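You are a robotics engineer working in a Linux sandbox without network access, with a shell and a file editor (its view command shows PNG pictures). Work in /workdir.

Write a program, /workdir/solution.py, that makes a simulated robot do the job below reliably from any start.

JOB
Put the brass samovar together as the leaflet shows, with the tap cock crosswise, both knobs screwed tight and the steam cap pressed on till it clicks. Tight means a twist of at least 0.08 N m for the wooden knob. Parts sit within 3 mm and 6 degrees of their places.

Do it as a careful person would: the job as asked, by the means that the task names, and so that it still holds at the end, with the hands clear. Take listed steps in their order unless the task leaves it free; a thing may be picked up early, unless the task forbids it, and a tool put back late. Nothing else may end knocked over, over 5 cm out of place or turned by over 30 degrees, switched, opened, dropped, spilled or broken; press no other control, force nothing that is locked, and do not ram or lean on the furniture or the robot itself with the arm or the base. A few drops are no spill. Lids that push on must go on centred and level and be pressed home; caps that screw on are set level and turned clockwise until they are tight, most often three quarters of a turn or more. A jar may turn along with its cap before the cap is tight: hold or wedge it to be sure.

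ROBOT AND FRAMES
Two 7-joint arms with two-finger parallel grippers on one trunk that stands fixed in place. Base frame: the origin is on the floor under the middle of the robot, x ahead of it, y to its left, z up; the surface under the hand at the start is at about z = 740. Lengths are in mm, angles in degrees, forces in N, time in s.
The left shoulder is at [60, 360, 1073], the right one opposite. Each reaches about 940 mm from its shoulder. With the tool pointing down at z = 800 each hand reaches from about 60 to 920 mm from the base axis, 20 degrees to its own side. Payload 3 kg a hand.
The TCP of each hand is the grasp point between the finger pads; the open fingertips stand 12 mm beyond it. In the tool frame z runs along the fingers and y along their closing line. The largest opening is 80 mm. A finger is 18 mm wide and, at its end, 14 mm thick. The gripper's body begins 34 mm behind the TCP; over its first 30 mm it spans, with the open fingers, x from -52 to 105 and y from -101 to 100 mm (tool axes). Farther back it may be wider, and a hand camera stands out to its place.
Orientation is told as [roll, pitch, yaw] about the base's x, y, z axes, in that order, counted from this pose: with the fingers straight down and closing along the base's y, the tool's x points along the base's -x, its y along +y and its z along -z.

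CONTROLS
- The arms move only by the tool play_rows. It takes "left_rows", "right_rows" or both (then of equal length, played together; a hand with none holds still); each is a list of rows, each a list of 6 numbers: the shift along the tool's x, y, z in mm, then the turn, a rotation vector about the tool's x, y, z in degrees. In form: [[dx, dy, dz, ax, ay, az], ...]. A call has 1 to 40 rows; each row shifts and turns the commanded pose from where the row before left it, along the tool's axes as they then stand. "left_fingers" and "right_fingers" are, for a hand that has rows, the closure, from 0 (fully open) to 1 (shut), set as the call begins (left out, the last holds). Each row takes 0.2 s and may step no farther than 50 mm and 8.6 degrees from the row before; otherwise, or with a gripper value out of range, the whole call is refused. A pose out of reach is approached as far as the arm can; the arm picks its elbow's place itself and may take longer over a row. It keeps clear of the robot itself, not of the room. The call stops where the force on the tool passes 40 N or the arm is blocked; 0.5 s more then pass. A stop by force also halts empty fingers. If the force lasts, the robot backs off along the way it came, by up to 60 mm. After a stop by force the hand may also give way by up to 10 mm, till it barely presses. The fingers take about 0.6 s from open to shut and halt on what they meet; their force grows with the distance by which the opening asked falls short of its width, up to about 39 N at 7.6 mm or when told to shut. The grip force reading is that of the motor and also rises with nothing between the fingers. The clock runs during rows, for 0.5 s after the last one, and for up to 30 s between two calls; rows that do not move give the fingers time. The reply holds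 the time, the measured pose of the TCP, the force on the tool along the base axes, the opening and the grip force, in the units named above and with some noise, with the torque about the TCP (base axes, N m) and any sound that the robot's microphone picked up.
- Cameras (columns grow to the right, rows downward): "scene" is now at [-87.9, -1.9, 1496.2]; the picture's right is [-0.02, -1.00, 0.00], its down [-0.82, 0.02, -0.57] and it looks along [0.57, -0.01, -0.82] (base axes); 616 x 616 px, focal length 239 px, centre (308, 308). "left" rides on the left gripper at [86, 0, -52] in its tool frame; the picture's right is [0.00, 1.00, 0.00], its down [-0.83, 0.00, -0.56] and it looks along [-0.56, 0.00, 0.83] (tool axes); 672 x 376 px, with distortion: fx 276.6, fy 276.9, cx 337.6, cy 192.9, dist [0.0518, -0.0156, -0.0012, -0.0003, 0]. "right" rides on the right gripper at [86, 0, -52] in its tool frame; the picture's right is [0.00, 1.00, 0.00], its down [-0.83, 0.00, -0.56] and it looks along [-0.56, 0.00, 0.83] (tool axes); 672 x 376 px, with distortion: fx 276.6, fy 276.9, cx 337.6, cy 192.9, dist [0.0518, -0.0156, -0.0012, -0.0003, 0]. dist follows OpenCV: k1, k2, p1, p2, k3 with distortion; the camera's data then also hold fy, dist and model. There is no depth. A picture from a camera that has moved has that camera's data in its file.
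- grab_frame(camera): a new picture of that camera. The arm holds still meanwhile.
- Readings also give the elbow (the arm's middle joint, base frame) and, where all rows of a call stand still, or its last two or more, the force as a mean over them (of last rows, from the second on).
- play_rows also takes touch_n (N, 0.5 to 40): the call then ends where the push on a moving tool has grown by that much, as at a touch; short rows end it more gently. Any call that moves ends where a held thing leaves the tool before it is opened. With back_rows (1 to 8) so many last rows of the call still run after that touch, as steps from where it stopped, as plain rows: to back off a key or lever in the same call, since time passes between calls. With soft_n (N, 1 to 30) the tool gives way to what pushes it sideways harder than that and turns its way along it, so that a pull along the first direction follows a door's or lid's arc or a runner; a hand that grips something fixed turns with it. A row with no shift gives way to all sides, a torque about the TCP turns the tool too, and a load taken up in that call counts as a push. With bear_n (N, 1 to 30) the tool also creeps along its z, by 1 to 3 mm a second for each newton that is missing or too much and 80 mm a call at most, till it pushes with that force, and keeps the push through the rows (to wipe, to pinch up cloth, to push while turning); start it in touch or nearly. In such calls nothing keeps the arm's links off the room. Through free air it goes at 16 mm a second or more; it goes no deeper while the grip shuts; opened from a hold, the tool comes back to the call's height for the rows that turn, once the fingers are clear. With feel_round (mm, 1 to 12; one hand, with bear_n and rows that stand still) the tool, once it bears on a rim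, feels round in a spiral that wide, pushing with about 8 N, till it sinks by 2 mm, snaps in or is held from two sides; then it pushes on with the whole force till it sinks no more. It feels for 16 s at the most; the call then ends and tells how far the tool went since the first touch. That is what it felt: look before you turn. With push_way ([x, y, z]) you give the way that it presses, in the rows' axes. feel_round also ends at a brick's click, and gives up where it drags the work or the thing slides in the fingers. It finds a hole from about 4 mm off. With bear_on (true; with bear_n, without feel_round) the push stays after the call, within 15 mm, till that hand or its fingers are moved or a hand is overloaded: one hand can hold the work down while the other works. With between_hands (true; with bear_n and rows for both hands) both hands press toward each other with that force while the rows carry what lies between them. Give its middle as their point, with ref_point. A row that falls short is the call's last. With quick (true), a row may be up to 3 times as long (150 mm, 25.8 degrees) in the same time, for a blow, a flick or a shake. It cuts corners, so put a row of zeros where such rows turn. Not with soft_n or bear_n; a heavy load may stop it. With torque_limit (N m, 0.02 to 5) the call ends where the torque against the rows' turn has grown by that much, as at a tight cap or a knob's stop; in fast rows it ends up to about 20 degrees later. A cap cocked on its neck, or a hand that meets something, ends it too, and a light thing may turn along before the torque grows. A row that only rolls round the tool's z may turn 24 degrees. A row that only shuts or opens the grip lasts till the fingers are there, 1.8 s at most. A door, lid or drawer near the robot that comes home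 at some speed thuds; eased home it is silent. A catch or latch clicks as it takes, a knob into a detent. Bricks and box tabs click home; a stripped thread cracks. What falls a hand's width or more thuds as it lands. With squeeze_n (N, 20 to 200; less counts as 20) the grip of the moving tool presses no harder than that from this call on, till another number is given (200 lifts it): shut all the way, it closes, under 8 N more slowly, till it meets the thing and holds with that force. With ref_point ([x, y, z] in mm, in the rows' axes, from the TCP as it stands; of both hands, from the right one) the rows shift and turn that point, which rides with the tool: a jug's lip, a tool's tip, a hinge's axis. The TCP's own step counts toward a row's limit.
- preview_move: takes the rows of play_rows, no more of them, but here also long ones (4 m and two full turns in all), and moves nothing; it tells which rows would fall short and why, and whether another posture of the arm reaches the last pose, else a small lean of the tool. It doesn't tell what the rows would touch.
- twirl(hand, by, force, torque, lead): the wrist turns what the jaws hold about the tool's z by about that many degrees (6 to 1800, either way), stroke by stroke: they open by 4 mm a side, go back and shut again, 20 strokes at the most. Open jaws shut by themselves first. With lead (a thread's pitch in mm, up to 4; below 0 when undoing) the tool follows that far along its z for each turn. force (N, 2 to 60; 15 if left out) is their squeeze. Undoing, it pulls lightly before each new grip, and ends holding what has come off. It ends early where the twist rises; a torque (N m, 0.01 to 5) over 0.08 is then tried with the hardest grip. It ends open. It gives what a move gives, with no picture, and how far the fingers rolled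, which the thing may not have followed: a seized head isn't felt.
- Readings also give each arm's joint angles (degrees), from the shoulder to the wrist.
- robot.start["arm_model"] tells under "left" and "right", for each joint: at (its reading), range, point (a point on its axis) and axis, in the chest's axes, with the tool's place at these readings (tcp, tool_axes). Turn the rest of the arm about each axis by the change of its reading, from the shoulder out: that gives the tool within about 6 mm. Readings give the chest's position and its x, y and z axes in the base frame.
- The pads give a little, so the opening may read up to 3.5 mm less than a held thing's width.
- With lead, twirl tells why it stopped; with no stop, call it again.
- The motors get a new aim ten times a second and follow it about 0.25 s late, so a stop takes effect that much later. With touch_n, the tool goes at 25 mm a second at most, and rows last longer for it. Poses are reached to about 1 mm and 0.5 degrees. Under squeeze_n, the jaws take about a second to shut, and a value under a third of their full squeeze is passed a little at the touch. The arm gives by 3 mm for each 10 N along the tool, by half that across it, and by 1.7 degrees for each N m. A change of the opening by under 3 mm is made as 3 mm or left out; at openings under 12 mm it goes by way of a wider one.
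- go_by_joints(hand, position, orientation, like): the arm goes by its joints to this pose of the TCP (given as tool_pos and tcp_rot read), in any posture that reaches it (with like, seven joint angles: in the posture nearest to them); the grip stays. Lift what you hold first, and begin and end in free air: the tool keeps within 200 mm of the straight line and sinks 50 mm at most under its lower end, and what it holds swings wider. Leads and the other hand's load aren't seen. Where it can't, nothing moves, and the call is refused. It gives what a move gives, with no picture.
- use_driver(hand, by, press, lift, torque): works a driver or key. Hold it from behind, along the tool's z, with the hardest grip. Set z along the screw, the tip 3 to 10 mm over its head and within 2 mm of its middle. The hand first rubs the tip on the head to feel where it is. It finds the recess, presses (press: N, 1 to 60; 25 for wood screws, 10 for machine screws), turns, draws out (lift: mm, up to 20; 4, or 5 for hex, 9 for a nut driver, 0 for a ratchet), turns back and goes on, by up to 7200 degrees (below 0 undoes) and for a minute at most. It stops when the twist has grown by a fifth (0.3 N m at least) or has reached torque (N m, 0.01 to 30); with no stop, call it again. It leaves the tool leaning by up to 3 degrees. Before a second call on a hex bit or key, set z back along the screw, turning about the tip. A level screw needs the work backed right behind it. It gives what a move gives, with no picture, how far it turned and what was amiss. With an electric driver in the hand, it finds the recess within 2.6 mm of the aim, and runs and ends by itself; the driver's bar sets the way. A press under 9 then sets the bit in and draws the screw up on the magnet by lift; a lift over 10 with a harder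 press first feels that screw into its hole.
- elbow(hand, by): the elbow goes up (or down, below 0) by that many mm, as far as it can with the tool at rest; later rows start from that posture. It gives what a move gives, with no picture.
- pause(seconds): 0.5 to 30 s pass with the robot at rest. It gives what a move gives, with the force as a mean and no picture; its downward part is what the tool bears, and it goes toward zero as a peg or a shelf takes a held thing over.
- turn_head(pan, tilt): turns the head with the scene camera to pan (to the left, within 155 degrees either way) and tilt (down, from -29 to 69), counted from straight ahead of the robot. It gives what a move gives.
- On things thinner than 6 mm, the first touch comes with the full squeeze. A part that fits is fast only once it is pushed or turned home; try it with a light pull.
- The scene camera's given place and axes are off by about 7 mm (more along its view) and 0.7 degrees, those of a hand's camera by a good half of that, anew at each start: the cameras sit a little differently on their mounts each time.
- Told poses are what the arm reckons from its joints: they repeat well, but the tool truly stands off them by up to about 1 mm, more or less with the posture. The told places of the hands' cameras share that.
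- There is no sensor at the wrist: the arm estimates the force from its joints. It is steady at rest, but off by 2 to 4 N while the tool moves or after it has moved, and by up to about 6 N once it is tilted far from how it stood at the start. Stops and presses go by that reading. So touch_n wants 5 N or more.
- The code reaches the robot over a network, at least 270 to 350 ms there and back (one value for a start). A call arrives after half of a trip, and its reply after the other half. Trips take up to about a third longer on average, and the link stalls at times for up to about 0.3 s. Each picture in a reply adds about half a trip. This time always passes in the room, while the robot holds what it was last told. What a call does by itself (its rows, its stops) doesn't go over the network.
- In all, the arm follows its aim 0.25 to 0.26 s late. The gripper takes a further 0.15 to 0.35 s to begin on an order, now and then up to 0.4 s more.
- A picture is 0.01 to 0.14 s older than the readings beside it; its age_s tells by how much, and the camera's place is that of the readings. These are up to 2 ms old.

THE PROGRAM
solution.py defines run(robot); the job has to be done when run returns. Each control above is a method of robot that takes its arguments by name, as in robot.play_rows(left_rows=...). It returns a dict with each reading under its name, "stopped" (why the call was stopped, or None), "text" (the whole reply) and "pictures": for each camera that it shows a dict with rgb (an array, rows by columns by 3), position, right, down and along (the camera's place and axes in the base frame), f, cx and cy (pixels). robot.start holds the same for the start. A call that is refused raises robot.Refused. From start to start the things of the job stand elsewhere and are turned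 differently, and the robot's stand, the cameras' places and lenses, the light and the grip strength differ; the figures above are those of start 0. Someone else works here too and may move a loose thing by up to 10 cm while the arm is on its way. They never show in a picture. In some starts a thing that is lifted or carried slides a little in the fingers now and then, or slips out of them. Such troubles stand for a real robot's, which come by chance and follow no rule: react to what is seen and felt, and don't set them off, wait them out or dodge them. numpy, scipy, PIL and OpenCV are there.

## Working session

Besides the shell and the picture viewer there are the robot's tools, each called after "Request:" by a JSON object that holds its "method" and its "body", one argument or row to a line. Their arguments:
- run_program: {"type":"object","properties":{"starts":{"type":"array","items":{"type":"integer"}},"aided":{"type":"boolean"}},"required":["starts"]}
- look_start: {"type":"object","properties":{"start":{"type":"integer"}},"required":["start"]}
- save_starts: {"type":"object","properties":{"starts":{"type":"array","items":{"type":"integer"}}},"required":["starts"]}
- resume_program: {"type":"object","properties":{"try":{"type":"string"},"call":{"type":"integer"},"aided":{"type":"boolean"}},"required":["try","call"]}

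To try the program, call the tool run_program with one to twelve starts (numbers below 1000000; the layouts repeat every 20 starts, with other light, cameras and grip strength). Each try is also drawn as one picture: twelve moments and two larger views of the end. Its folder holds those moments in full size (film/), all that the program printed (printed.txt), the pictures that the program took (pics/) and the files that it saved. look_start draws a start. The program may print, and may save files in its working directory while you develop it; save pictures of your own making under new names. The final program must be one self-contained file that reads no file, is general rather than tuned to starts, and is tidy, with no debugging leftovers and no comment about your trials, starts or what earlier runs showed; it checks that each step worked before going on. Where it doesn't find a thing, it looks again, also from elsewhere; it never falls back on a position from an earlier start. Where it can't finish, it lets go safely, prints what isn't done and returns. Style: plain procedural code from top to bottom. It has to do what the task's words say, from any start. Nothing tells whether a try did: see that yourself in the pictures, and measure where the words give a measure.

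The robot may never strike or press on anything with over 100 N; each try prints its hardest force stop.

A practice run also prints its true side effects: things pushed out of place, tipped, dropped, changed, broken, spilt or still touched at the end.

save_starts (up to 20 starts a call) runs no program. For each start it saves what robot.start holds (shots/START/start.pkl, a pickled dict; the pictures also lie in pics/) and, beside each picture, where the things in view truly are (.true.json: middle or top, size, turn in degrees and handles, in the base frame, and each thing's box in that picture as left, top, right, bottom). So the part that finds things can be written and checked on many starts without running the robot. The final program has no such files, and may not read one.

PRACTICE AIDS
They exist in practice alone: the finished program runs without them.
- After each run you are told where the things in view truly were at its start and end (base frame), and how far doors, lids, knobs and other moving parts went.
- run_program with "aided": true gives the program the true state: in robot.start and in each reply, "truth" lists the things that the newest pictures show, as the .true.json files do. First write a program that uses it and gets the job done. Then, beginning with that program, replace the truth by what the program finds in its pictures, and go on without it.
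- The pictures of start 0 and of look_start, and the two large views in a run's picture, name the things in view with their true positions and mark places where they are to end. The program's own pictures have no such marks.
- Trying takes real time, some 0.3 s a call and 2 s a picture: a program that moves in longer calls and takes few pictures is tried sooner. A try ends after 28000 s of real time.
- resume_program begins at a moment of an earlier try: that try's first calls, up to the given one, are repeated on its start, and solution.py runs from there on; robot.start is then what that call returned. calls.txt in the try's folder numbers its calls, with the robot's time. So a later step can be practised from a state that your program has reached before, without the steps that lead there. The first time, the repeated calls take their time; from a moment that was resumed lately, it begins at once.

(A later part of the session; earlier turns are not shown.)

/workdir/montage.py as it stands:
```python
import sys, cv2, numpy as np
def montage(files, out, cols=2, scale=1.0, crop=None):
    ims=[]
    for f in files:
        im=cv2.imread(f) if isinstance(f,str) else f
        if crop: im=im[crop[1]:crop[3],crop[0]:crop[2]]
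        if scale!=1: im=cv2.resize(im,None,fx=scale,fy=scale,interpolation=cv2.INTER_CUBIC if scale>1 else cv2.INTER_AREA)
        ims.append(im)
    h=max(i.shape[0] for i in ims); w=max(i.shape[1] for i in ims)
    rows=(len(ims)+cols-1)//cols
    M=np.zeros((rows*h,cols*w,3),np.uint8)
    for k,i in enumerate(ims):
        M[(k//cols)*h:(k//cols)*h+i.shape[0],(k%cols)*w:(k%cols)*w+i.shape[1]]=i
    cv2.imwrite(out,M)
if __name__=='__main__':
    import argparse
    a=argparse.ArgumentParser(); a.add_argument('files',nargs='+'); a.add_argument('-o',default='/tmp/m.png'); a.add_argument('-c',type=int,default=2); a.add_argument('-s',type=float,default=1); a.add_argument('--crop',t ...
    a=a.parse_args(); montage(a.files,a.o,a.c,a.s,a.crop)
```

```bash
cd /workdir && cat src/d_plan.py
```

```text
# ---------------------------------------------------------------- what is in the way

def standing(*without):
    """The poses of the parts that are in no hand."""
    return {part: pose for part, pose in POSE.items() if part not in without and part not in dict(HELD.values())}


def update(part, pose):
    """Note a part's pose; what is fitted on it goes along."""
    for other in FITTED:
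        if SEATS[other][0] == part:
            update(other, pose @ inverse(POSE[part]) @ POSE[other])
    POSE[part] = pose


def points_of(part):
    return np.vstack([shape['points'] for shape in SHAPES[kind(part)]])


def middle_of(part, pose):
    return apply(pose, (0, 0, points_of(part)[:, 2].max() / 2))


def size_of(part, pose):
    """How far a part reaches out sideways from its middle."""
    return length((apply(pose, points_of(part)) - middle_of(part, pose))[:, :2]).max()


def cylinders_of(part, pose):
    rows = []
    for shape in SHAPES[kind(part)]:
        points = apply(pose, shape['points'])
        (x, y), radius = cv2.minEnclosingCircle(points[:, :2].astype(np.float32))
        rows.append((x, y, radius, points[:, 2].max()))
    return np.array(rows)


def obstacles(*without):
    return np.vstack([ROOM['clutter']] + [cylinders_of(*item) for item in standing(*without).items()])


def map_clutter(views):
    """Cylinders for what else stands on the table. The wide thing is the leaflet, which leans back."""
    share, weight = ground_map(views, [free_pixels(view, POSE) for view in views], 'table', 0)
    covered = ((share * weight < 0.5) & (weight > 0.5) & ROOM['top']).astype(np.uint8)
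    covered = cv2.morphologyEx(covered, cv2.MORPH_OPEN, np.ones((9, 9), np.uint8))
    _, labels, stats, _ = cv2.connectedComponentsWithStats(covered)
    leaning = np.minimum(5.7 * np.cumsum(covered, axis=0), 275)
    tops = TABLE + np.where(stats[labels, cv2.CC_STAT_WIDTH] > 60, leaning, 180)
    cylinders = np.dstack([GROUND[..., :2], np.full(tops.shape, 11), tops])
    return cylinders[::4, ::4][covered[::4, ::4] > 0]


def inland(points):
    """How far points are from the table's edge."""
    cells = (np.reshape(points, (-1, 3))[:, :2] - GROUND[0, 0, :2]) / 4
    return 4 * sample(ROOM['inland'], cells[:, ::-1])


def clearance(hand, tool, cylinders):
    """The room round an arm and what it holds."""
    balls = [arm_balls(hand, tool), finger_balls(tool, reading(hand, 'opening') if hand in HELD else 80)]
    if hand in HELD:
        part, hold = HELD[hand]
        balls.append(balls_at(apply(tool @ hold, points_of(part)[::3]), 12))
    balls = np.vstack(balls)
    return min(gap(balls, cylinders), (balls[:, 2] - balls[:, 3]).min() - TABLE)


def cruise(hand, goal, width=None):
    """Go to a pose through free air, no higher than it takes to clear everything."""
    cylinders, step = obstacles(), 25 if hand in HELD else 45
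    for height in np.arange(max(tool_of(hand)[2, 3], goal[2, 3]), 1250, 20):
        poses = route(hand, goal, height, step)
        if all(clearance(hand, pose, cylinders) > 14 for pose in poses if pose[2, 3] > height - 2):
            break
    else:
        raise Trouble(f'there is no clear way for the {hand} hand')
    stopped = follow(hand, poses, step + 3, width=width)
    if stopped:
        raise Trouble(f'the {hand} hand was stopped on its way ({stopped})')


def untwist(hand):
    """Bring an upper arm that has wound itself round back to the plain posture, well above everything."""
    cylinders, values = obstacles() + (0, 0, 90, 50), polar(hand, tool_of(hand), 0)
    while values[2] < 1150 and clearance(hand, from_polar(hand, values), cylinders) < 14:
        values[2] += 20
    cruise(hand, from_polar(hand, values))
    joints = reading(hand, 'joint angles')
    plain = [-SIDE[hand] * values[0], 0, 0, joints[3], 0, joints[5], posture(hand, tool_of(hand))[3]]
    call('go_by_joints', hand=hand, position=[float(value) for value in reading(hand, 'tool_pos')],
         orientation=[float(value) for value in reading(hand, 'tcp_rot')], like=[float(value) for value in plain])
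    AIM.pop(hand)


def travel(hand, goal, width=None):
    """Cruise to a pose, starting and ending in the elbow-up posture that the plans count on."""
    if abs(reading(hand, 'joint angles')[2]) > 70:
        untwist(hand)
    cruise(hand, goal, width)
    sag = posture(hand, goal)[1][2] - reading(hand, 'elbow')[2]
    if sag > 25:
        call('elbow', hand=hand, by=float(sag))
    if miss(hand, goal) > 4:
        settle(hand, goal)


def park(hand):
    goal = tool_at((430, 520 * SIDE[hand], 1080))
    if miss(hand, goal) > 20:
        travel(hand, goal, None if hand in HELD else 80)


# ---------------------------------------------------------------- choosing grips and places

def side_grip(rest, height, yaw, tilt):
    """The tool pose on a lying part, at some height of its axis, with the fingertips off the table."""
    point = apply(rest, (0, 0, height))
    tool = tool_at(point, yaw, tilt) @ shift(z=min(0, point[2] - 13.3 - abs(tilt) / 8))
    return inverse(rest) @ tool


def grips(part, pose, final):
    """Ways to take a part, for fitting it (final) or just moving it: cost, tool pose on it, width."""
    name, rest, tilts = kind(part), rest_of(part, pose), (0, -10, 10, -20, 20)
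    if lies(part, pose):
        (end, thin), (middle, thick), long = SIDE_GRIPS[name]
        if final:
            return [(0, side_grip(rest, end, 0, -np.degrees(np.arcsin(rest[2, 2]))), thin)]
        return [(abs(tilt) / 2 + 12 * bool(yaw % 180), side_grip(rest, middle, yaw, tilt), long if yaw % 180 else thick)
                for yaw in range(0, 360, 90 if long else 180) for tilt in tilts]
    height, width = GRIPS[name]
    yaws = {'cock': (0, 180), 'teapot': (-40, -20, 0, 20, 40, 140, 160, 180, 200, 220)}.get(name, range(0, 360, 15))
    if name == 'cock':
        tilts = [-25] if final else [*tilts, -25]
    elif final and name in ('knob', 'cap'):
        tilts = [0]
    # The heavy tap is least likely to tip the boiler in the fingers if they close along it.
    return [(abs(tilt) / 2 + (name == 'boiler') * abs(yaw % 180 - 90) / 12,
             tool_at((0, 0, height), yaw, tilt), width) for yaw in yaws for tilt in tilts]


def opening_for(width):
    return min(80, width + 13)


def strain(hand, tool, width, cylinders, finger_cylinders):
    """What a tool pose costs in lack of room and reach; inf if the arm cannot take it."""
    if not (in_reach(hand, tool) and in_reach(hand, raised(tool, 55))):
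        return np.inf
    room = min(gap(arm_balls(hand, tool), cylinders), gap(finger_balls(tool, width), finger_cylinders))
    reach, roll = stretch(hand, tool), posture(hand, tool)[3]
    if room < 2.5:
        return np.inf
    return max(0, 22 - room) + max(0, abs(roll) - 70) / 12 + max(0, reach - 650, 280 - reach) / 5


def plan(part, options, goals, hands=HANDS, support=None):
    """The cheapest way to take a part to one of the goals: hand, grip, width and goal, or None.

    Each goal comes with a cost of its own; a goal of None stands for the other hand.
    """
    cylinders, beside = obstacles(part), obstacles(part, support)
    best, choice = np.inf, None
    for hand in hands:
        costs = [cost + strain(hand, POSE[part] @ grip, opening_for(width), cylinders, beside)
                 for cost, grip, width in options]
        for index in np.argsort(costs):
            _, grip, width = options[index]
            for extra, goal in goals:
                total = costs[index] + extra
                if total < best - 0.5 and goal is not None:
                    total += strain(hand, goal @ grip, opening_for(width), cylinders, beside)
                    total += length(rotation_of(inverse(POSE[part]) @ goal)) / 60
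                if total < best - 0.5:
                    best, choice = total, (hand, grip, width, goal)
    return choice


def spins(part, seat):
    """The poses, each with a cost, in which a part may go on its seat."""
    if part == 'boiler':
        return [(abs(yaw), shift(*seat[:3, 3]) @ turn(z=bearing(ROOM['site'][:3, 0]) + yaw)) for yaw in (0, -12, 12)]
    yaws = {'lid': [0], 'teapot': [0], 'cock': (0, 180)}.get(part, range(0, 360, 15))
    return [(0, seat @ turn(z=yaw)) for yaw in yaws]


def tower_on(site):
    return cylinders_of('boiler', raised(site, SEATS['boiler'][1][2]))


def ease_of_taking(part, pose, hands, cylinders):
    """The least strain with which a part that allows only one or two grips can be taken for fitting."""
    options = grips(part, pose, True)
    if len(options) > 2:
        return 0
    return min(strain(hand, pose @ grip, opening_for(width), cylinders, cylinders)
               for hand in hands for _, grip, width in options)


def spare_places(part, hand, rest):
    """Free places for a part on the table where a hand works with ease, each with a cost."""
    spots = GROUND[::5, ::5].reshape(-1, 3)
    around = np.vstack([obstacles(part), tower_on(ROOM['site'])])
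    cylinders = np.vstack([around, tower_on(ROOM['site']) + (0, 0, 75, 0)])
    size = size_of(part, rest)
    free = (length(spots[:, None, :2] - cylinders[:, :2]) - cylinders[:, 2]).min(1) - size
    away = spots - shoulder(hand)
    costs = (np.maximum(0, 100 - free) + np.maximum(0, np.abs(length(away[:, :2]) - 500) - 90)
             + np.maximum(0, 150 - inland(spots)) / 3 + length((spots - POSE[part][:3, 3])[:, :2]) / 15) / 3
    costs[(free < 20) | (inland(spots) < size + 55) | (np.abs(spots[:, 1]) > 470)] = np.inf
    places = []
    for _ in range(5):
        index = costs.argmin()
        for yaw in range(0, 360, 30):
            place = resting(rest, *spots[index, :2], yaw)
            places.append((costs[index] + 2 * ease_of_taking(part, place, [hand], around), place))
        costs[length(spots - spots[index]) < 70] = np.inf
    return places


def site_cost(site, slack):
    """What speaks against building the samovar on a site, and the parts that are too near it."""
    spot = site[:3, 3]
    fixed = obstacles(*SEATS, 'foot')
    tower = tower_on(site)
    if (max(length((spot - shoulder(hand))[:2]) for hand in HANDS) > 690 + slack or inland(spot) < 90 - slack
            or gap(balls_at(spot, 90 - slack), np.vstack([fixed, cylinders_of('boiler', POSE['boiler'])])) < 0
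            or gap(balls_at(spot + (0, 0, 170), 150 - slack), fixed) < 0):
        return np.inf, []
    at_tap = site @ tool_at((122.5, 0, 132), 180, -25)
    cost = sum(min(250, strain(hand, at_tap, 50, fixed, fixed) / 3) for hand in HANDS)
    crowding = []
    for part, pose in standing('foot', 'boiler', 'block', *FITTED).items():
        ball = balls_at(middle_of(part, pose), 100 if lies(part, pose) or part == 'cock' else 85)
        room = gap(ball, tower) + 35 * (part == 'grate')
        cost += 100 if room < 0 else max(0, 40 - room) / 3
        crowding += [part] * bool(room < 0)
    return cost, crowding


def choose_site():
    """The best site that both arms reach, and the parts to be moved away from it."""
    here = POSE['foot'][:3, 3]
    spots = [here, *block(np.arange(440, 661, 20), np.arange(-120, 121, 20), [TABLE])]
    best = (np.inf, None, [])
    for spot in spots:
        for tap in (180, 150, 210, 120, 240):
            site = shift(*spot[:2], TABLE) @ turn(z=tap)
            cost, crowding = site_cost(site, 12 if spot is here else 0)
            if cost == np.inf:
                break
            cost += abs(tap - 180) / 10 + (0 if spot is here else 70 + abs(spot[0] - 560) / 20 + abs(spot[1]) / 15)
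            best = min(best, (cost, site, crowding), key=lambda option: option[0])
    _, site, crowding = best
    if site is None:
        raise Trouble('there is no room to build the samovar')
    return site, crowding + [part for part, pose in standing('foot', 'boiler', 'block', *FITTED, *crowding).items()
                             if ease_of_taking(part, pose, HANDS, tower_on(site)) == np.inf]


def meeting(giver, part, grip):
    """The part's pose for a handover, low over the table where both arms have room, and the taker's grip."""
    cylinders, taker, tilt = obstacles(part) + (0, 0, 10, 10), OTHER[giver], -25 if part == 'cock' else 0
    take = tool_at((0, 0, GRIPS[kind(part)][0]), 180, tilt)
    slopes = {yaw: tool_at((0, 0, 0), yaw - 90 * SIDE[giver], tilt / 2 - 45) @ inverse(grip) for yaw in (0, -25, 25)}
    spots = block(np.arange(380, 701, 40), np.arange(-280, 281, 40), np.arange(820, 1100, 30))
    costs = ((spots[:, 2] - 820) / 4 + np.maximum(0, 170 - inland(spots)) / 2 + np.abs(spots[:, 1]) / 50
             + np.maximum(0, 130 - length((spots - ROOM['site'][:3, 3])[:, :2])))
    best = (np.inf, None)
    for index in costs.argsort():
        for yaw, slope in slopes.items():
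            pose, cost = shift(*spots[index]) @ slope, costs[index] + abs(yaw) / 5
            back = pose @ shift(z=75) @ take
            for hand, tool in ((giver, pose @ grip), (taker, pose @ take), (taker, back @ shift(z=-45)),
                               (taker, back @ turn(z=80 * SIDE[giver]))):
                if cost < best[0]:
                    cost += strain(hand, tool, 45, cylinders, cylinders)
            best = min(best, (cost, pose), key=lambda option: option[0])
    if best[1] is None:
        raise Trouble('there is no room for a handover')
    return best[1], take
```

```bash
cd /workdir && cat src/e_look.py
```

```text
# ---------------------------------------------------------------- looking

LEVEL = (4, 4, 2, 0, 0, 0)
TURNING = (4, 4, 2, 0, 0, 5)
ANY_WAY = (3, 3, 3, 3, 3, 5)
ROUND = ('lid', 'foot', 'crown', 'teapot lid', 'grate')
LARGEST_FIRST = ('boiler', 'lid', 'foot', 'teapot', 'block', 'crown', 'grate', 'teapot lid', 'cock',
                 'knob 1', 'knob 2', 'cap')


def snap(hand, load_hides=True):
    """A view from a hand's camera; what the hand holds counts as hiding things, unless it is the subject.

    The camera's told place is steadier than the tool's, and so corrects it.
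    """
    view = make_view(hand, call('grab_frame', camera=hand)['pictures'][hand], reading(hand, 'opening'))
    BIAS[hand] = BIAS.get(hand, 0) + 0.25 * (view['tool'] - tool_of(hand))[:3, 3]
    if hand in HELD and load_hides:
        part, hold = HELD[hand]
        view['fingers'] += pieces_of({part: view['tool'] @ hold})
    return view


def look(hand, point, rolls=(90, -90)):
    """Views of a point from close above. Opposite views cancel what is left of the mount's error."""
    park(OTHER[hand])
    away, cylinders = point - shoulder(hand), obstacles()
    for height in np.arange(point[2] + 70, 1250, 15):
        tools = {roll: from_polar(hand, (bearing(away), length(away[:2]), height, 0, 0,
                                         bearing(away) + SIDE[hand] * roll)) for roll in range(-90, 91, 30)}
        if min(clearance(hand, tool, cylinders) for tool in tools.values()) > 22:
            break
    views = []
    for roll in rolls if reading(hand, 'joint angles')[6] > 0 else rolls[::-1]:
        travel(hand, tools[roll], None if hand in HELD else 80)
        views.append(snap(hand))
    return views


def top_of(part):
    return np.append(middle_of(part, POSE[part])[:2], cylinders_of(part, POSE[part])[:, 3].max())


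def variants(part, pose):
    """A pose on the table and those that are easily mistaken for it."""
    if not lies(part, pose):
        return [pose, pose @ turn(z=180)] if part in ('boiler', 'teapot') else [pose]
    ground = pose @ inverse(rest_of(part, pose))
    poses = [ground @ rest for rest in LYING[kind(part)]]
    return poses + [nudge(pose, np.array([0, 0, 0, 0, 0, 180]), middle_of(part, pose)) for pose in poses]


def turn_lid(pose, known, views):
    """The lid's pose, turned so that its studs and then its vent lie where the views show them."""
    def best(poses, label):
        return max(poses, key=lambda trial: contrast('lid', {**known, 'lid': trial}, views, label))

    pose = best([pose @ turn(z=yaw) for yaw in np.arange(0, 180, 2)], 'stud')
    pose = refine({**known, 'lid': pose}, {'lid': (0, 0, 0, 0, 0, 2)}, views, (3, 2), 'stud')[0]['lid']
    return best([pose @ turn(z=yaw) for yaw in (0, 178, 179, 180, 181, 182, -2, -1, 1, 2)], 'vent')


def fit_on_table(part, pose, known, views):
    """The exact pose of a part on the table from the nearest views, and the share of its outline seen."""
    near = sorted(views, key=lambda view: length(view['camera'][:3, 3] - pose[:3, 3]))[:6]
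    freedom = LEVEL if part in ROUND and not lies(part, pose) else TURNING
    poses, shares = refine({**known, part: pose}, {part: freedom}, near, (9, 6, 4, 2.5, 2))
    return raised(poses[part], TABLE + rest_of(part, pose)[2, 3] - poses[part][2, 3]), shares[part]


def identify(part, views, known, region, belief=None):
    """The best fit of a part within a region of the table; an earlier belief has to be clearly beaten."""
    found = [search(part, rest, views, known, region) for rest in [UPRIGHT, *LYING.get(kind(part), [])[:1]]]
    least = max(0.12 if part == 'boiler' else 0.3, 0.6 * max(score for score, _ in found))
    fits = [fit_on_table(part, variant, known, views)
            for score, pose in found if score > least for variant in variants(part, pose)]
    if belief is not None:
        pose, share = fit_on_table(part, belief, known, views)
        fits.append((pose, share + 0.06))
    return max(fits, key=lambda fit: fit[1], default=(None, 0))


def survey(turn_by):
    """Views of the whole table from both hands."""
    views = []
    height = max(1075, obstacles()[:, 3].max(initial=0) + 45)
    for hand in HANDS:
        park(OTHER[hand])
        for x, y, tilt in ((430, 130, 10), (630, 130, 5), (630, 420, 5), (430, 420, 10)):
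            travel(hand, tool_at((x, y * SIDE[hand], height), -turn_by * SIDE[hand], tilt), 80)
            views.append(snap(hand))
    park('right')
    return views


def find_parts(views):
    """Find all loose parts anew."""
    loose = [part for part in LARGEST_FIRST if part not in FITTED and not (part == 'foot' and 'boiler' in FITTED)]
    known = standing(*loose, *([] if 'boiler' in FITTED else ['grate']))
    for part in loose:
        pose, share = identify(part, views, known, ROOM['top'])
        if share > 0.25:
            known[part] = pose
            update(part, pose)
        else:
            POSE.pop(part, None)


def calibrate(views):
    """Correct the cameras' mounts by the round parts on the table."""
    known = standing()
    freedom = {part: (10, 10, 0, 0, 0, 0) for part in ROUND if part in known}
    if not freedom:
        raise Trouble('none of the round parts is to be seen')
    POSE.update(refine(known, freedom, views, (12, 8, 5, 3, 2), tune=HANDS)[0])


def take_stock():
    """Survey the table, from other angles too while a part is missing; the first survey also calibrates."""
    views, first = [], not ROOM.get('calibrated')
    for turn_by in (0, 45, -45):
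        views += survey(turn_by)
        if first and not turn_by:
            ROOM['top'] = table_top(views)
            ROOM['inland'] = distance_transform_edt(np.pad(ROOM['top'], 1))[1:-1, 1:-1]
            POSE.clear()
            for part in ('boiler', 'lid', 'foot'):
                pose = search(part, UPRIGHT, views, standing(), ROOM['top'])[1]
                POSE.update({} if pose is None else {part: pose})
            calibrate(views)
        find_parts(views)
        if all(part in POSE for part in ('foot', *SEATS)):
            break
    ROOM['clutter'] = map_clutter(views)
    if first:
        for hand in HANDS:
            part = min((part for part in ROUND if part in POSE),
                       key=lambda part: abs(length((POSE[part][:3, 3] - shoulder(hand))[:2]) - 480))
            views += look(hand, top_of(part), (90, 0, -90))
        calibrate(views)
        ROOM['calibrated'] = True


def locate(hand, part):
    """Measure a loose part from close by, following it if it has been moved a little."""
    for _ in range(3):
        expected, known = middle_of(part, POSE[part]), standing(part)
        views = look(hand, top_of(part))
        region = ROOM['top'] & (length((GROUND - expected)[..., :2]) < 140)
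        pose, share = identify(part, views, known, region, POSE[part])
        if share < 0.4:
            break
        update(part, turn_lid(pose, known, views) if part == 'lid' else pose)
        if length((middle_of(part, pose) - expected)[:2]) < 20:
            return
    raise Trouble(f'the {part} is not where it was')


def freedom_of(support):
    return TURNING if support in ('boiler', 'lid', 'teapot') else LEVEL


def seat_of(part):
    return POSE[SEATS[part][0]] @ shift(*SEATS[part][1])


def find_seat(hand, part):
    """Measure the place where a part is to go."""
    support, offset, entry, label = SEATS[part]
    views = look(hand, seat_of(part)[:3, 3] + (0, 0, entry))
    known, shares = refine(standing(part, 'grate'), {support: freedom_of(support)}, views, (10, 6, 4, 2.5, 2))
    if shares[support] < 0.2:
        raise Trouble(f'the {support} is not where it was')
    update(support, raised(known[support], POSE[support][2, 3] - known[support][2, 3]))
    if label:
        known, shares = refine(known, {support: (1.5, 1.5, 1, 0, 0, 0)}, views, (4, 2.5, 2), label)
        if shares[support] < 0.25:
            raise Trouble(f'the place for the {part} is not to be seen')
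    seat = seat_of(part)
    seat[:2, 3] = apply(known[support], offset)[:2]
    return seat


def sits_right(hand, part):
    """Measure a part on the samovar and tell whether it is in its place."""
    support, offset = SEATS[part][:2]
    views = look(hand, top_of(part))
    poses, shares = refine(standing(), {part: ANY_WAY, support: freedom_of(support)}, views)
    if shares[part] < 0.25:
        raise Trouble(f'the {part} is not on the {support}')
    update(support, raised(poses[support], POSE[support][2, 3] - poses[support][2, 3]))
    error = inverse(poses[support] @ shift(*offset)) @ poses[part]
    yaw = wrap(2 * bearing(error[:3, 0])) / 2 if part in ('cock', 'lid', 'teapot') else 0
    right = length(error[:2, 3]) < 2.6 and abs(error[2, 3]) < 2.6 and max(abs(yaw), lean_of(error)) < 4
    level = shift(*error[:2, 3]) @ turn(z=bearing(error[:3, 0]) * (part != 'crown'))
    update(part, seat_of(part) @ (level if right else error))
    return right
```

```bash
cd /workdir && cat src/f_task.py
```

```text
# ---------------------------------------------------------------- taking and setting down

PROBES = [(0, 0)] + [(radius * np.cos(angle), radius * np.sin(angle))
                     for radius, count in ((1.2, 6), (2.4, 10), (3.6, 14))
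                     for angle in np.linspace(0, 2 * np.pi, count, endpoint=False)]
# A part that touches lower than this above its seat has gone in.
TOUCH_HEIGHTS = {'grate': 6, 'boiler': 4.5, 'knob': 8, 'cap': 7, 'crown': 6, 'teapot': 5}


def squeeze(hand, part, grip, width):
    """Shut the fingers on a part and check by their opening that they have it."""
    play(hand, [STILL] * 2, 0)
    if not -5 < reading(hand, 'opening') - width < 4:
        play(hand, [STILL] * 2, opening_for(width))
        slide(hand, tool_of(hand) @ shift(z=-50), 10)
        raise Trouble(f'the {hand} hand did not get the {part}')
    HELD[hand] = (part, inverse(grip))
    TRACE.pop(hand, None)


def note_hold(hand):
    part, hold = HELD[hand]
    marks = trace(snap(hand, False), part, hold)
    if len(marks[0]) > 12:
        TRACE[hand] = (hold, marks)


def check_hold(hand):
    """Make sure that a hand still has its part; tells whether that has slid in the fingers."""
    part, hold = HELD[hand]
    if reading(hand, 'opening') < 6:
        raise Trouble(f'the {part} has slipped from the {hand} hand')
    if hand not in TRACE:
        return False
    first, marks = TRACE[hand]
    change, score = slippage(snap(hand, False), *marks)
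    if score < 0.25:
        return False
    HELD[hand] = (part, change @ first)
    return length((change @ first - hold)[:3, 3]) > 0.6 or length(rotation_of(change @ first @ inverse(hold))) > 1


def pick(hand, part, grip, width):
    tool = POSE[part] @ grip
    travel(hand, raised(tool, 55), opening_for(width))
    poses, shares = refine(standing(), {part: (1, 1, 1, 0, 0, 0)}, [snap(hand)], (3, 2))
    if shares[part] < 0.15 or length((poses[part] - POSE[part])[:2, 3]) > 2.5:
        raise Trouble(f'the {part} has been moved')
    if slide(hand, raised(tool, 4), 5, touch_n=8):
        raise Trouble(f'the {hand} hand met something at the {part}')
    settle(hand, tool)
    squeeze(hand, part, grip, width)
    if not lies(part, POSE[part]):
        note_hold(hand)
    stopped = slide(hand, raised(tool, 25), 10)
    if stopped:
        raise Trouble(f'the {part} did not come up with the {hand} hand ({stopped})')


def release(hand):
    """Open the fingers and draw them away upward."""
    del HELD[hand]
    tool = tool_of(hand)
    play(hand, [STILL] * 2, opening_for(reading(hand, 'opening')))
    slide(hand, raised(tool, 45), 15)


def lower(hand, goal, touch=6):
    """Let a held part sink till it touches; gives how far above its goal that was."""
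    tool = goal @ inverse(HELD[hand][1])
    slide(hand, raised(tool, -6), 2, touch_n=touch)
    return tool_of(hand)[2, 3] - tool[2, 3]


def hover(hand, goal, height):
    """Bring a held part to just over some height above its goal, however it hangs in the fingers."""
    travel(hand, raised(goal, height + 35) @ inverse(HELD[hand][1]))
    check_hold(hand)
    for _ in range(3):
        tool = raised(goal, height + 5) @ inverse(HELD[hand][1])
        if slide(hand, tool, 4, touch_n=7):
            raise Trouble(f'the {HELD[hand][0]} met something above its place')
        settle(hand, tool)
        if not check_hold(hand):
            return


def set_down(hand, place):
    part = HELD[hand][0]
    hover(hand, place, 10)
    lower(hand, place)
    release(hand)
    update(part, place)


def move_aside(part):
    """Carry a part to a free place where it is easy to take."""
    def choose(hands):
        rest = rest_of(part, POSE[part])
        for hand in hands:
            choice = plan(part, grips(part, POSE[part], False), spare_places(part, hand, rest), [hand])
            if choice:
                return choice
        raise Trouble(f'the {part} cannot be taken where it is')

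    hand = choose(sorted(HANDS, key=lambda hand: abs(length((POSE[part][:3, 3] - shoulder(hand))[:2]) - 500)))[0]
    locate(hand, part)
    _, grip, width, place = choose([hand])
    pick(hand, part, grip, width)
    set_down(hand, place)


def measure_offer(giver, part, pose, views):
    """The pose of the part that a hand holds out; it may have swung between the fingers."""
    tool, fits = tool_of(giver), []
    for angle in (0, -7, 7, -14, 14):
        guess = nudge(pose, np.r_[0, 0, 0, angle * tool[:3, 1]], tool[:3, 3])
        spread = (3, 3, 3) + (3 if angle else 1,) * 3
        poses, shares = refine({part: guess}, {part: spread}, views, (10, 6, 4, 2.5, 2))
        fits.append((poses[part], shares[part] - 0.06 * bool(angle)))
    pose, share = max(fits, key=lambda fit: fit[1])
    if share < 0.3:
        raise Trouble(f'the {part} does not sit as it should in the {giver} hand')
    return pose


def hand_over(giver, part, grip):
    """Pass a part that lay on its side to the other hand, which takes it from its upper end."""
    taker, width = OTHER[giver], GRIPS[kind(part)][1]
    pose, take = meeting(giver, part, grip)
    travel(giver, pose @ grip)
    check_hold(giver)
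    pose, views = tool_of(giver) @ inverse(grip), []
    back = pose @ shift(z=75) @ take
    travel(taker, back @ shift(z=-45), max(45, opening_for(width)))
    for tool in (back @ turn(z=80 * SIDE[giver]), back):
        if slide(taker, tool):
            raise Trouble(f'the {taker} hand was stopped at the handover')
        views.append(snap(taker))
        views[-1]['fingers'] += [(shape, tool_of(giver)) for shape in finger_pieces(reading(giver, 'opening'))]
    check_hold(giver)
    pose = measure_offer(giver, part, pose, views)
    slide(taker, pose @ shift(z=30) @ take, 15, width=opening_for(width))
    if slide(taker, pose @ take, 4, touch_n=8):
        raise Trouble(f'the {taker} hand met something at the handover')
    settle(taker, pose @ take)
    squeeze(taker, part, take, width)
    del HELD[giver]
    play(giver, [STILL] * 2, min(80, max(width, reading(giver, 'opening')) + 17))
    slide(giver, tool_of(giver) @ shift(z=-70), 15)
    note_hold(taker)
    slide(taker, tool_of(taker) @ shift(z=-40), 15)
    park(giver)


# ---------------------------------------------------------------- fitting

def insert(hand, part, goal):
    """Lower a part onto its seat, feeling round where it meets a rim; gives its pose there."""
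    entry, home = SEATS[part][2], TOUCH_HEIGHTS.get(kind(part), 3.5)
    for probes in (PROBES[:7], PROBES):
        hover(hand, goal, entry)
        height = entry + 5
        for x, y in probes:
            aim = shift(x, y) @ goal
            settle(hand, raised(aim, height) @ inverse(HELD[hand][1]))
            height = lower(hand, aim, 8 if part == 'cap' else 6)
            if height < -4.5:
                raise Trouble(f'there is nothing under the {part}')
            if height < home:
                return raised(aim, height)
            height += 3
            slide(hand, raised(aim, height) @ inverse(HELD[hand][1]), 5)
        slide(hand, raised(goal, entry + 35) @ inverse(HELD[hand][1]), 10)
        goal = min((pose for _, pose in spins(part, find_seat(hand, part))),
                   key=lambda pose: length(rotation_of(inverse(goal) @ pose)))
    raise Trouble(f'the {part} does not go into its place')


def insert_cock(hand, goal):
    """The boiler tips under a push on its tap too light to feel, so this goes by sight."""
    def socket_drop():
        poses, shares = refine(standing(), {'boiler': (1, 1, 4, 0, 0, 0)}, [snap(hand)], (10, 5, 2.5, 2), 'socket')
        return (POSE['boiler'] - poses['boiler'])[2, 3], shares['boiler']

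    hover(hand, goal, SEATS['cock'][2])
    tool = goal @ inverse(HELD[hand][1])
    socket_drop()
    slide(hand, raised(tool, 14), 2)
    socket_drop()
    slide(hand, raised(tool, 1.2), 2)


def square_up(hand, part, pose):
    """Take a fresh grip along the axis of a knob or cap that has swung in the fingers."""
    height, width = GRIPS[kind(part)]
    grip = tool_at((0, 0, height), bearing(-(inverse(pose) @ tool_of(hand))[:3, 0]))
    if miss(hand, pose @ grip) > 3:
        play(hand, [STILL] * 2, width + 10)
        settle(hand, pose @ grip)
        squeeze(hand, part, grip, width)


def screw_tight(hand, part):
    """Twirl a knob down; between turns the hand goes back onto the stud's axis."""
    axis = tool_of(hand)
    for _ in range(10):
        if 'torque asked' in str(call('twirl', hand=hand, by=360, force=15, torque=0.13, lead=0.8)['stopped']):
            return
        settle(hand, tool_at((*axis[:2, 3], tool_of(hand)[2, 3]), bearing(-tool_of(hand)[:3, 0])))
    raise Trouble(f'the {part} does not get tight')


def press_on(hand):
    """Press the cap till it clicks, then take the push off again."""
    for force in (12, 20, 29):
        if 'snap' not in LINK['heard']:
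            play(hand, [STILL] * 8, bear_n=force)
    for _ in range(3):
        push = reading(hand, 'wrist_force')[2]
        if push > 4:
            slide(hand, raised(tool_of(hand), 0.3 * (push - 2)), 3)
    if 'snap' not in LINK['heard']:
        raise Trouble('the cap did not click')


def plan_fitting(part, seat, hands):
    goals = [(0, None)] if lies(part, POSE[part]) else spins(part, seat)
    return plan(part, grips(part, POSE[part], True), goals, hands, SEATS[part][0])


def take_for_fitting(part):
    """Get a part from the table into a hand that can fit it: gives the hand and the part's goal."""
    for _ in range(4):
        choice = plan_fitting(part, seat_of(part), HANDS)
        if not choice:
            move_aside(part)
            continue
        hand = choice[0]
        seat = find_seat(OTHER[hand] if lies(part, POSE[part]) else hand, part)
        locate(hand, part)
        choice = plan_fitting(part, seat, [hand])
        if not choice:
            continue
        _, grip, width, goal = choice
        pick(hand, part, grip, width)
        if goal is None:
            hand_over(hand, part, grip)
            hand, grip = OTHER[hand], inverse(HELD[OTHER[hand]][1])
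            width, cylinders, beside = opening_for(reading(hand, 'opening')), obstacles(), obstacles(SEATS[part][0])
            goal = min((goal for _, goal in spins(part, seat)),
                       key=lambda goal: strain(hand, goal @ grip, width, cylinders, beside))
        return hand, goal
    raise Trouble(f'there is no way to take the {part}')


def put_in(hand, part, goal):
    LINK['heard'] = ''
    if part == 'cock':
        insert_cock(hand, goal)
    else:
        pose = insert(hand, part, goal)
        if kind(part) in ('knob', 'cap'):
            square_up(hand, part, pose)
        if kind(part) == 'knob':
            screw_tight(hand, part)
        if part == 'cap':
            press_on(hand)
    release(hand)
    update(part, goal)


def fit(part):
    """Fit a part; one that then sits askew is taken up and put in again. The touch tells of the hidden grate."""
    hand, goal = take_for_fitting(part)
    for _ in range(3):
        put_in(hand, part, goal)
        if part == 'grate' or sits_right(hand, part):
            FITTED.append(part)
            return
        choice = plan_fitting(part, seat_of(part), [hand])
        if not choice or kind(part) in ('knob', 'cap'):
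            break
        _, grip, width, goal = choice
        pick(hand, part, grip, width)
    raise Trouble(f'the {part} does not sit right')


def prepare_site():
    """Stand the foot where both arms reach it, with room all round."""
    ROOM['site'], crowding = choose_site()
    for part in crowding:
        move_aside(part)
    if length((ROOM['site'] - POSE['foot'])[:2, 3]) < 5:
        return
    for hands in (HANDS, None):
        choice = plan('foot', grips('foot', POSE['foot'], True), spins('foot', ROOM['site']), hands or [hand])
        if not choice:
            raise Trouble('the foot cannot be taken where it is')
        hand, grip, width, place = choice
        if hands:
            locate(hand, 'foot')
    pick(hand, 'foot', grip, width)
    set_down(hand, place)


def let_go():
    """Get both hands free and clear, setting down what they hold."""
    call('pause', seconds=1.5)
    for hand in HANDS:
        if hand in HELD and reading(hand, 'opening') < 6:
            del HELD[hand]
        if tool_of(hand)[2, 3] < 1060:
            slide(hand, raised(tool_of(hand), 50), 10)
    for hand, (part, hold) in list(HELD.items()):
        park(OTHER[hand])
        rest = LYING[kind(part)][0] if abs(hold[2, 2]) < 0.5 else UPRIGHT
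        cylinders, width = obstacles(), opening_for(reading(hand, 'opening'))
        cost, place = min(spare_places(part, hand, rest), key=lambda option: option[0] + strain(
            hand, option[1] @ inverse(hold), width, cylinders, cylinders))
        set_down(hand, place)
    for hand in HANDS:
        park(hand)


def run(robot):
    LINK.update(robot=robot, readings=robot.start, heard='')
    ROOM['clutter'] = np.zeros((0, 4))
    for attempt in range(8):
        try:
            if attempt:
                let_go()
            take_stock()
            missing = [part for part in ('foot', *SEATS) if part not in POSE]
            if missing:
                print('not to be found:', ', '.join(missing))
                break
            if 'boiler' not in FITTED:
                prepare_site()
            for part in list(SEATS)[len(FITTED):]:
                fit(part)
            break
        except (Trouble, robot.Refused) as trouble:
            print(trouble)
    try:
        let_go()
    except (Trouble, robot.Refused) as trouble:
        print(trouble)
    if len(FITTED) < len(SEATS):
        print('not fitted:', ', '.join(part for part in SEATS if part not in FITTED))
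```

```bash
cd /workdir; cat dev.py; cat t5.py; cat v1.py; ls runs
```

```text
import pickle,time,sys,glob
from core import *
from montage import montage
np.set_printoptions(precision=2,suppress=True,linewidth=200)
NAMES={'samovar foot':'foot','fire grate':'grate','samovar boiler':'boiler','tap cock':'cock','samovar lid':'lid','samovar crown':'crown','small teapot':'teapot','small teapot lid':'teapot lid','wooden knob':'knob','steam cap':'cap'}
def true_pose(t):
    k=NAMES[t['name']]; c=np.array(t['centre']); yaw=t['yaw']; z=t['foot_top_z'][0]
    if k in LYING and t['tilt']>45:
        return shift(*c)@turn(z=yaw)@turn(y=t['tilt'])@shift(z=-t['size'][2]/2)
    off,d={'boiler':(-40.3,-90),'lid':(0,-90),'cock':(0,90),'teapot':(0,270)}.get(k,(0,0))
    T=shift(c[0],c[1],c[2]-t['size'][2]/2)@turn(z=yaw+d)@shift(x=off)
    return T@shift(y=3.7) if k=='teapot' else T
def truths(lists):
    out={}
    for l in lists:
        for t in l or []:
            if t['name'] in NAMES:
                k=NAMES[t['name']]; T=true_pose(t)
                if k=='knob':
                    k='knob 1' if 'knob 1' not in out or length(out['knob 1'][:3,3]-T[:3,3])<8 else 'knob 2'
                out[k]=T
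    return out
def old_tool(s): return s['tool'] if 'tool' in s else np.vstack([np.c_[s['pose'][1],s['pose'][0]],[0,0,0,1]])
def load(f):
    sh=pickle.load(open(f,'rb')); vs=[]
    for s in sh:
        w=s.get('width', s['r'][s['h']+'_opening'] if 'r' in s else 80)
        v=make_view(s['h'],s['pic'],w); v['tag']=s['tag']; v['truth']=s.get('truth'); vs.append(v)
    return vs
def draw(view,poses,parts=None,scale=2,crop=None,reach=3,label=None,txt='',fingers=False):
    im=cv2.resize(np.ascontiguousarray(view['picture']['rgb'][:,:,::-1]),None,fx=scale,fy=scale,interpolation=cv2.INTER_CUBIC)
    allp=[]
    for p in parts or poses:
        st=outline(view,p,poses,label)
        for c,P,uv,n in st:
            allp.append(uv)
            for q in (uv+.5)*scale-.5: cv2.circle(im,tuple(int(round(v)) for v in q),1 if scale>1.5 else 0,(0,255,0),-1)
        if reach:
            P,uv,n=find_edges(view,st,reach)
            for q in (uv+.5)*scale-.5: cv2.circle(im,tuple(int(round(v)) for v in q),1 if scale>3 else 0,(255,0,255),-1)
    if fingers:
        m=cv2.resize(cover(view,view['fingers']),None,fx=scale,fy=scale); cs,_=cv2.findContours((m>.5).astype(np.uint8),0,1); cv2.drawContours(im,cs,-1,(0,255,255),1)
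    if crop:
        c=(np.vstack(allp).min(0)+np.vstack(allp).max(0))/2*scale if allp else np.array([336,188.])*scale
        im=cv2.getRectSubPix(im,(crop,crop),tuple(np.round(c)+.5))
    im=cv2.rotate(im,cv2.ROTATE_180); cv2.putText(im,txt,(3,14),0,0.45,(0,255,255),1)
    return im
def yaw_of(k,T): return bearing(T[:3,2]) if k in LYING and lean_of(T)>45 else bearing(T[:3,0])
def diff(k,T,G):
    m=[0,0,{'knob':17,'cap':11}.get(k,0)]
    d=apply(T,m)-apply(G,m); y=wrap(yaw_of(k,T)-yaw_of(k,G))
    if k=='cock': y=wrap(2*y)/2
    if k in('foot','grate','crown','teapot lid'): y=0
    return np.r_[d,y]
import os
def metas(run):
    M=pickle.load(open(f'runs/{run}/meta.pkl','rb')); fs=sorted((f for f in glob.glob(f'runs/{run}/pics/*.png') if not os.path.basename(f).startswith('000')),key=lambda f:int(os.path.basename(f).split('_')[0]))
    for m,f in zip(M,fs[-len(M):]): m['file']=f
    return M
def view_of(run,m,load=True):
    pic=dict(m['pic']); pic['rgb']=cv2.imread(m['file'])[:,:,::-1]
    v=make_view(m['h'],pic,m['width'])
    for d,k in ((POSE,'POSE'),(HELD,'HELD'),(MOUNT,'MOUNT')): d.clear(); d.update(m[k])
    FITTED[:]=m['FITTED']
    if load and m['h'] in HELD: p,hold=HELD[m['h']]; v['fingers']+=pieces_of({p:m['tool']@hold})
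    v['truth']=m['truth']; v['tag']=m['tag']
    return v
# dry run of the planner
from dev import *
import core,re
rng=np.random.default_rng(int(sys.argv[3]) if len(sys.argv)>3 else 0)
def desc(c,p):
    h,g,w,goal=c; T=POSE[p]@g; s=f'{h[0]} t{lean_of(T):.0f} r{posture(h,T)[3]:.0f} g{gap(arm_balls(h,T),obstacles(p)):.0f}'
    if goal is not None: T=goal@g; s+=f'>r{posture(h,T)[3]:.0f} g{gap(arm_balls(h,T),obstacles(p)):.0f}'
    return s
def rest_of(p): return LYING[kind(p)] if lies(p,POSE[p]) else np.eye(4)
def aside(p):
    for h in sorted(HANDS,key=lambda h:abs(length((POSE[p][:3,3]-shoulder(h))[:2])-500)):
        c=plan(p,grips(p,POSE[p],False),spare_places(p,h,rest_of(p)),[h])
        if c: out.append(f'[{p} aside {desc(c,p)} {c[3][:2,3].round()}]'); update(p,c[3]); return True
    out.append(f'[{p} STUCK]')
for s in range(int(sys.argv[1]),int(sys.argv[2])):
    vs=load(f'runs/012_start{s}/shots.pkl'); m,kn=pickle.load(open(f'runs/012_start{s}/cal.pkl','rb')); MOUNT.update(m); sv=vs[:8]
    G=truths(v['truth'] for v in vs); POSE.clear(); POSE.update(kn); FITTED.clear()
    for p in ('boiler','teapot','lid'): POSE[p]=G[p]; POSE[p][2,3]=TABLE
    ROOM['top']=table_top(sv); ROOM['inland']=distance_transform_edt(ROOM['top']); ROOM['clutter']=map_clutter(sv)
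    t=time.time(); out=[]
    ROOM['site'],crowd=choose_site(); S=ROOM['site']; out.append(f"site {S[:2,3].round()} tap {bearing(S[:3,0]):.0f} {time.time()-t:.1f}s")
    for p in crowd: aside(p)
    if length(S[:2,3]-POSE['foot'][:2,3])>1:
        c=plan('foot',grips('foot',POSE['foot'],True),spins('foot',S)); out.append('foot '+(desc(c,'foot') if c else 'NONE')); update('foot',S)
    for p,(sup,off,e,l) in SEATS.items():
        seat=POSE[sup]@shift(*off)
        if p=='teapot': seat[:3,:3]=POSE['boiler'][:3,:3]
        for k in range(2):
            c=plan(p,grips(p,POSE[p],True),[(0,None)] if lies(p,POSE[p]) else spins(p,seat),support=sup)
            if c or not aside(p): break
        if not c: out.append(p+' NONE '+str([(h,in_reach(h,POSE[p]@g),round(gap(arm_balls(h,POSE[p]@g),obstacles(p))),round(gap(finger_balls(POSE[p]@g,w+13),obstacles(p)))) for h in HANDS for _,g,w in grips(p,POSE[p],True)[:2]])); POSE[p]=seat; FITTED.append(p); continue
        out.append(p+' '+desc(c,p))
        if c[3] is None: H,take=meeting(c[0],p,c[1]); out.append(f'H{H[:3,3].round()}')
        POSE[p]=seat if c[3] is None else c[3]; FITTED.append(p)
    print(s,f'{time.time()-t:.0f}s','|'.join(o for o in out if 'site' in o or 'NONE' in o or 'STUCK' in o),'asides',[o[1:].split(' aside')[0] for o in out if ' aside' in o],'H',[o[1:] for o in out if o[0]=='H'][::2],'tight',[o for o in out if re.search(r'g[0-6]\b',o)])
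from dev import *
run=sys.argv[1]; M=metas(run); ims=[]
for i in map(int,sys.argv[2:]):
    m=M[i]; v=view_of(run,m)
    im=cv2.rotate(np.ascontiguousarray(v['picture']['rgb'][:,:,::-1]),cv2.ROTATE_180); cv2.putText(im,f"{i} {m['tag'][-50:]}",(3,14),0,0.45,(0,255,255),1)
    ims.append(im)
while len(ims)%2: ims.append(0*ims[0])
cv2.imwrite('/tmp/m.png',np.vstack([np.hstack(ims[i:i+2]) for i in range(0,len(ims),2)]))
002_start1
003_start1
004_start4
005_start4
006_start24
007_start24
008_start24
009_start24
010_start24
011_start24
012_start100
012_start101
012_start102
012_start103
012_start104
012_start105
012_start106
012_start107
012_start108
012_start109
012_start110
012_start111
013_start100
013_start105
013_start107
013_start24
014_start24
015_start100
015_start105
015_start107
015_start24
```

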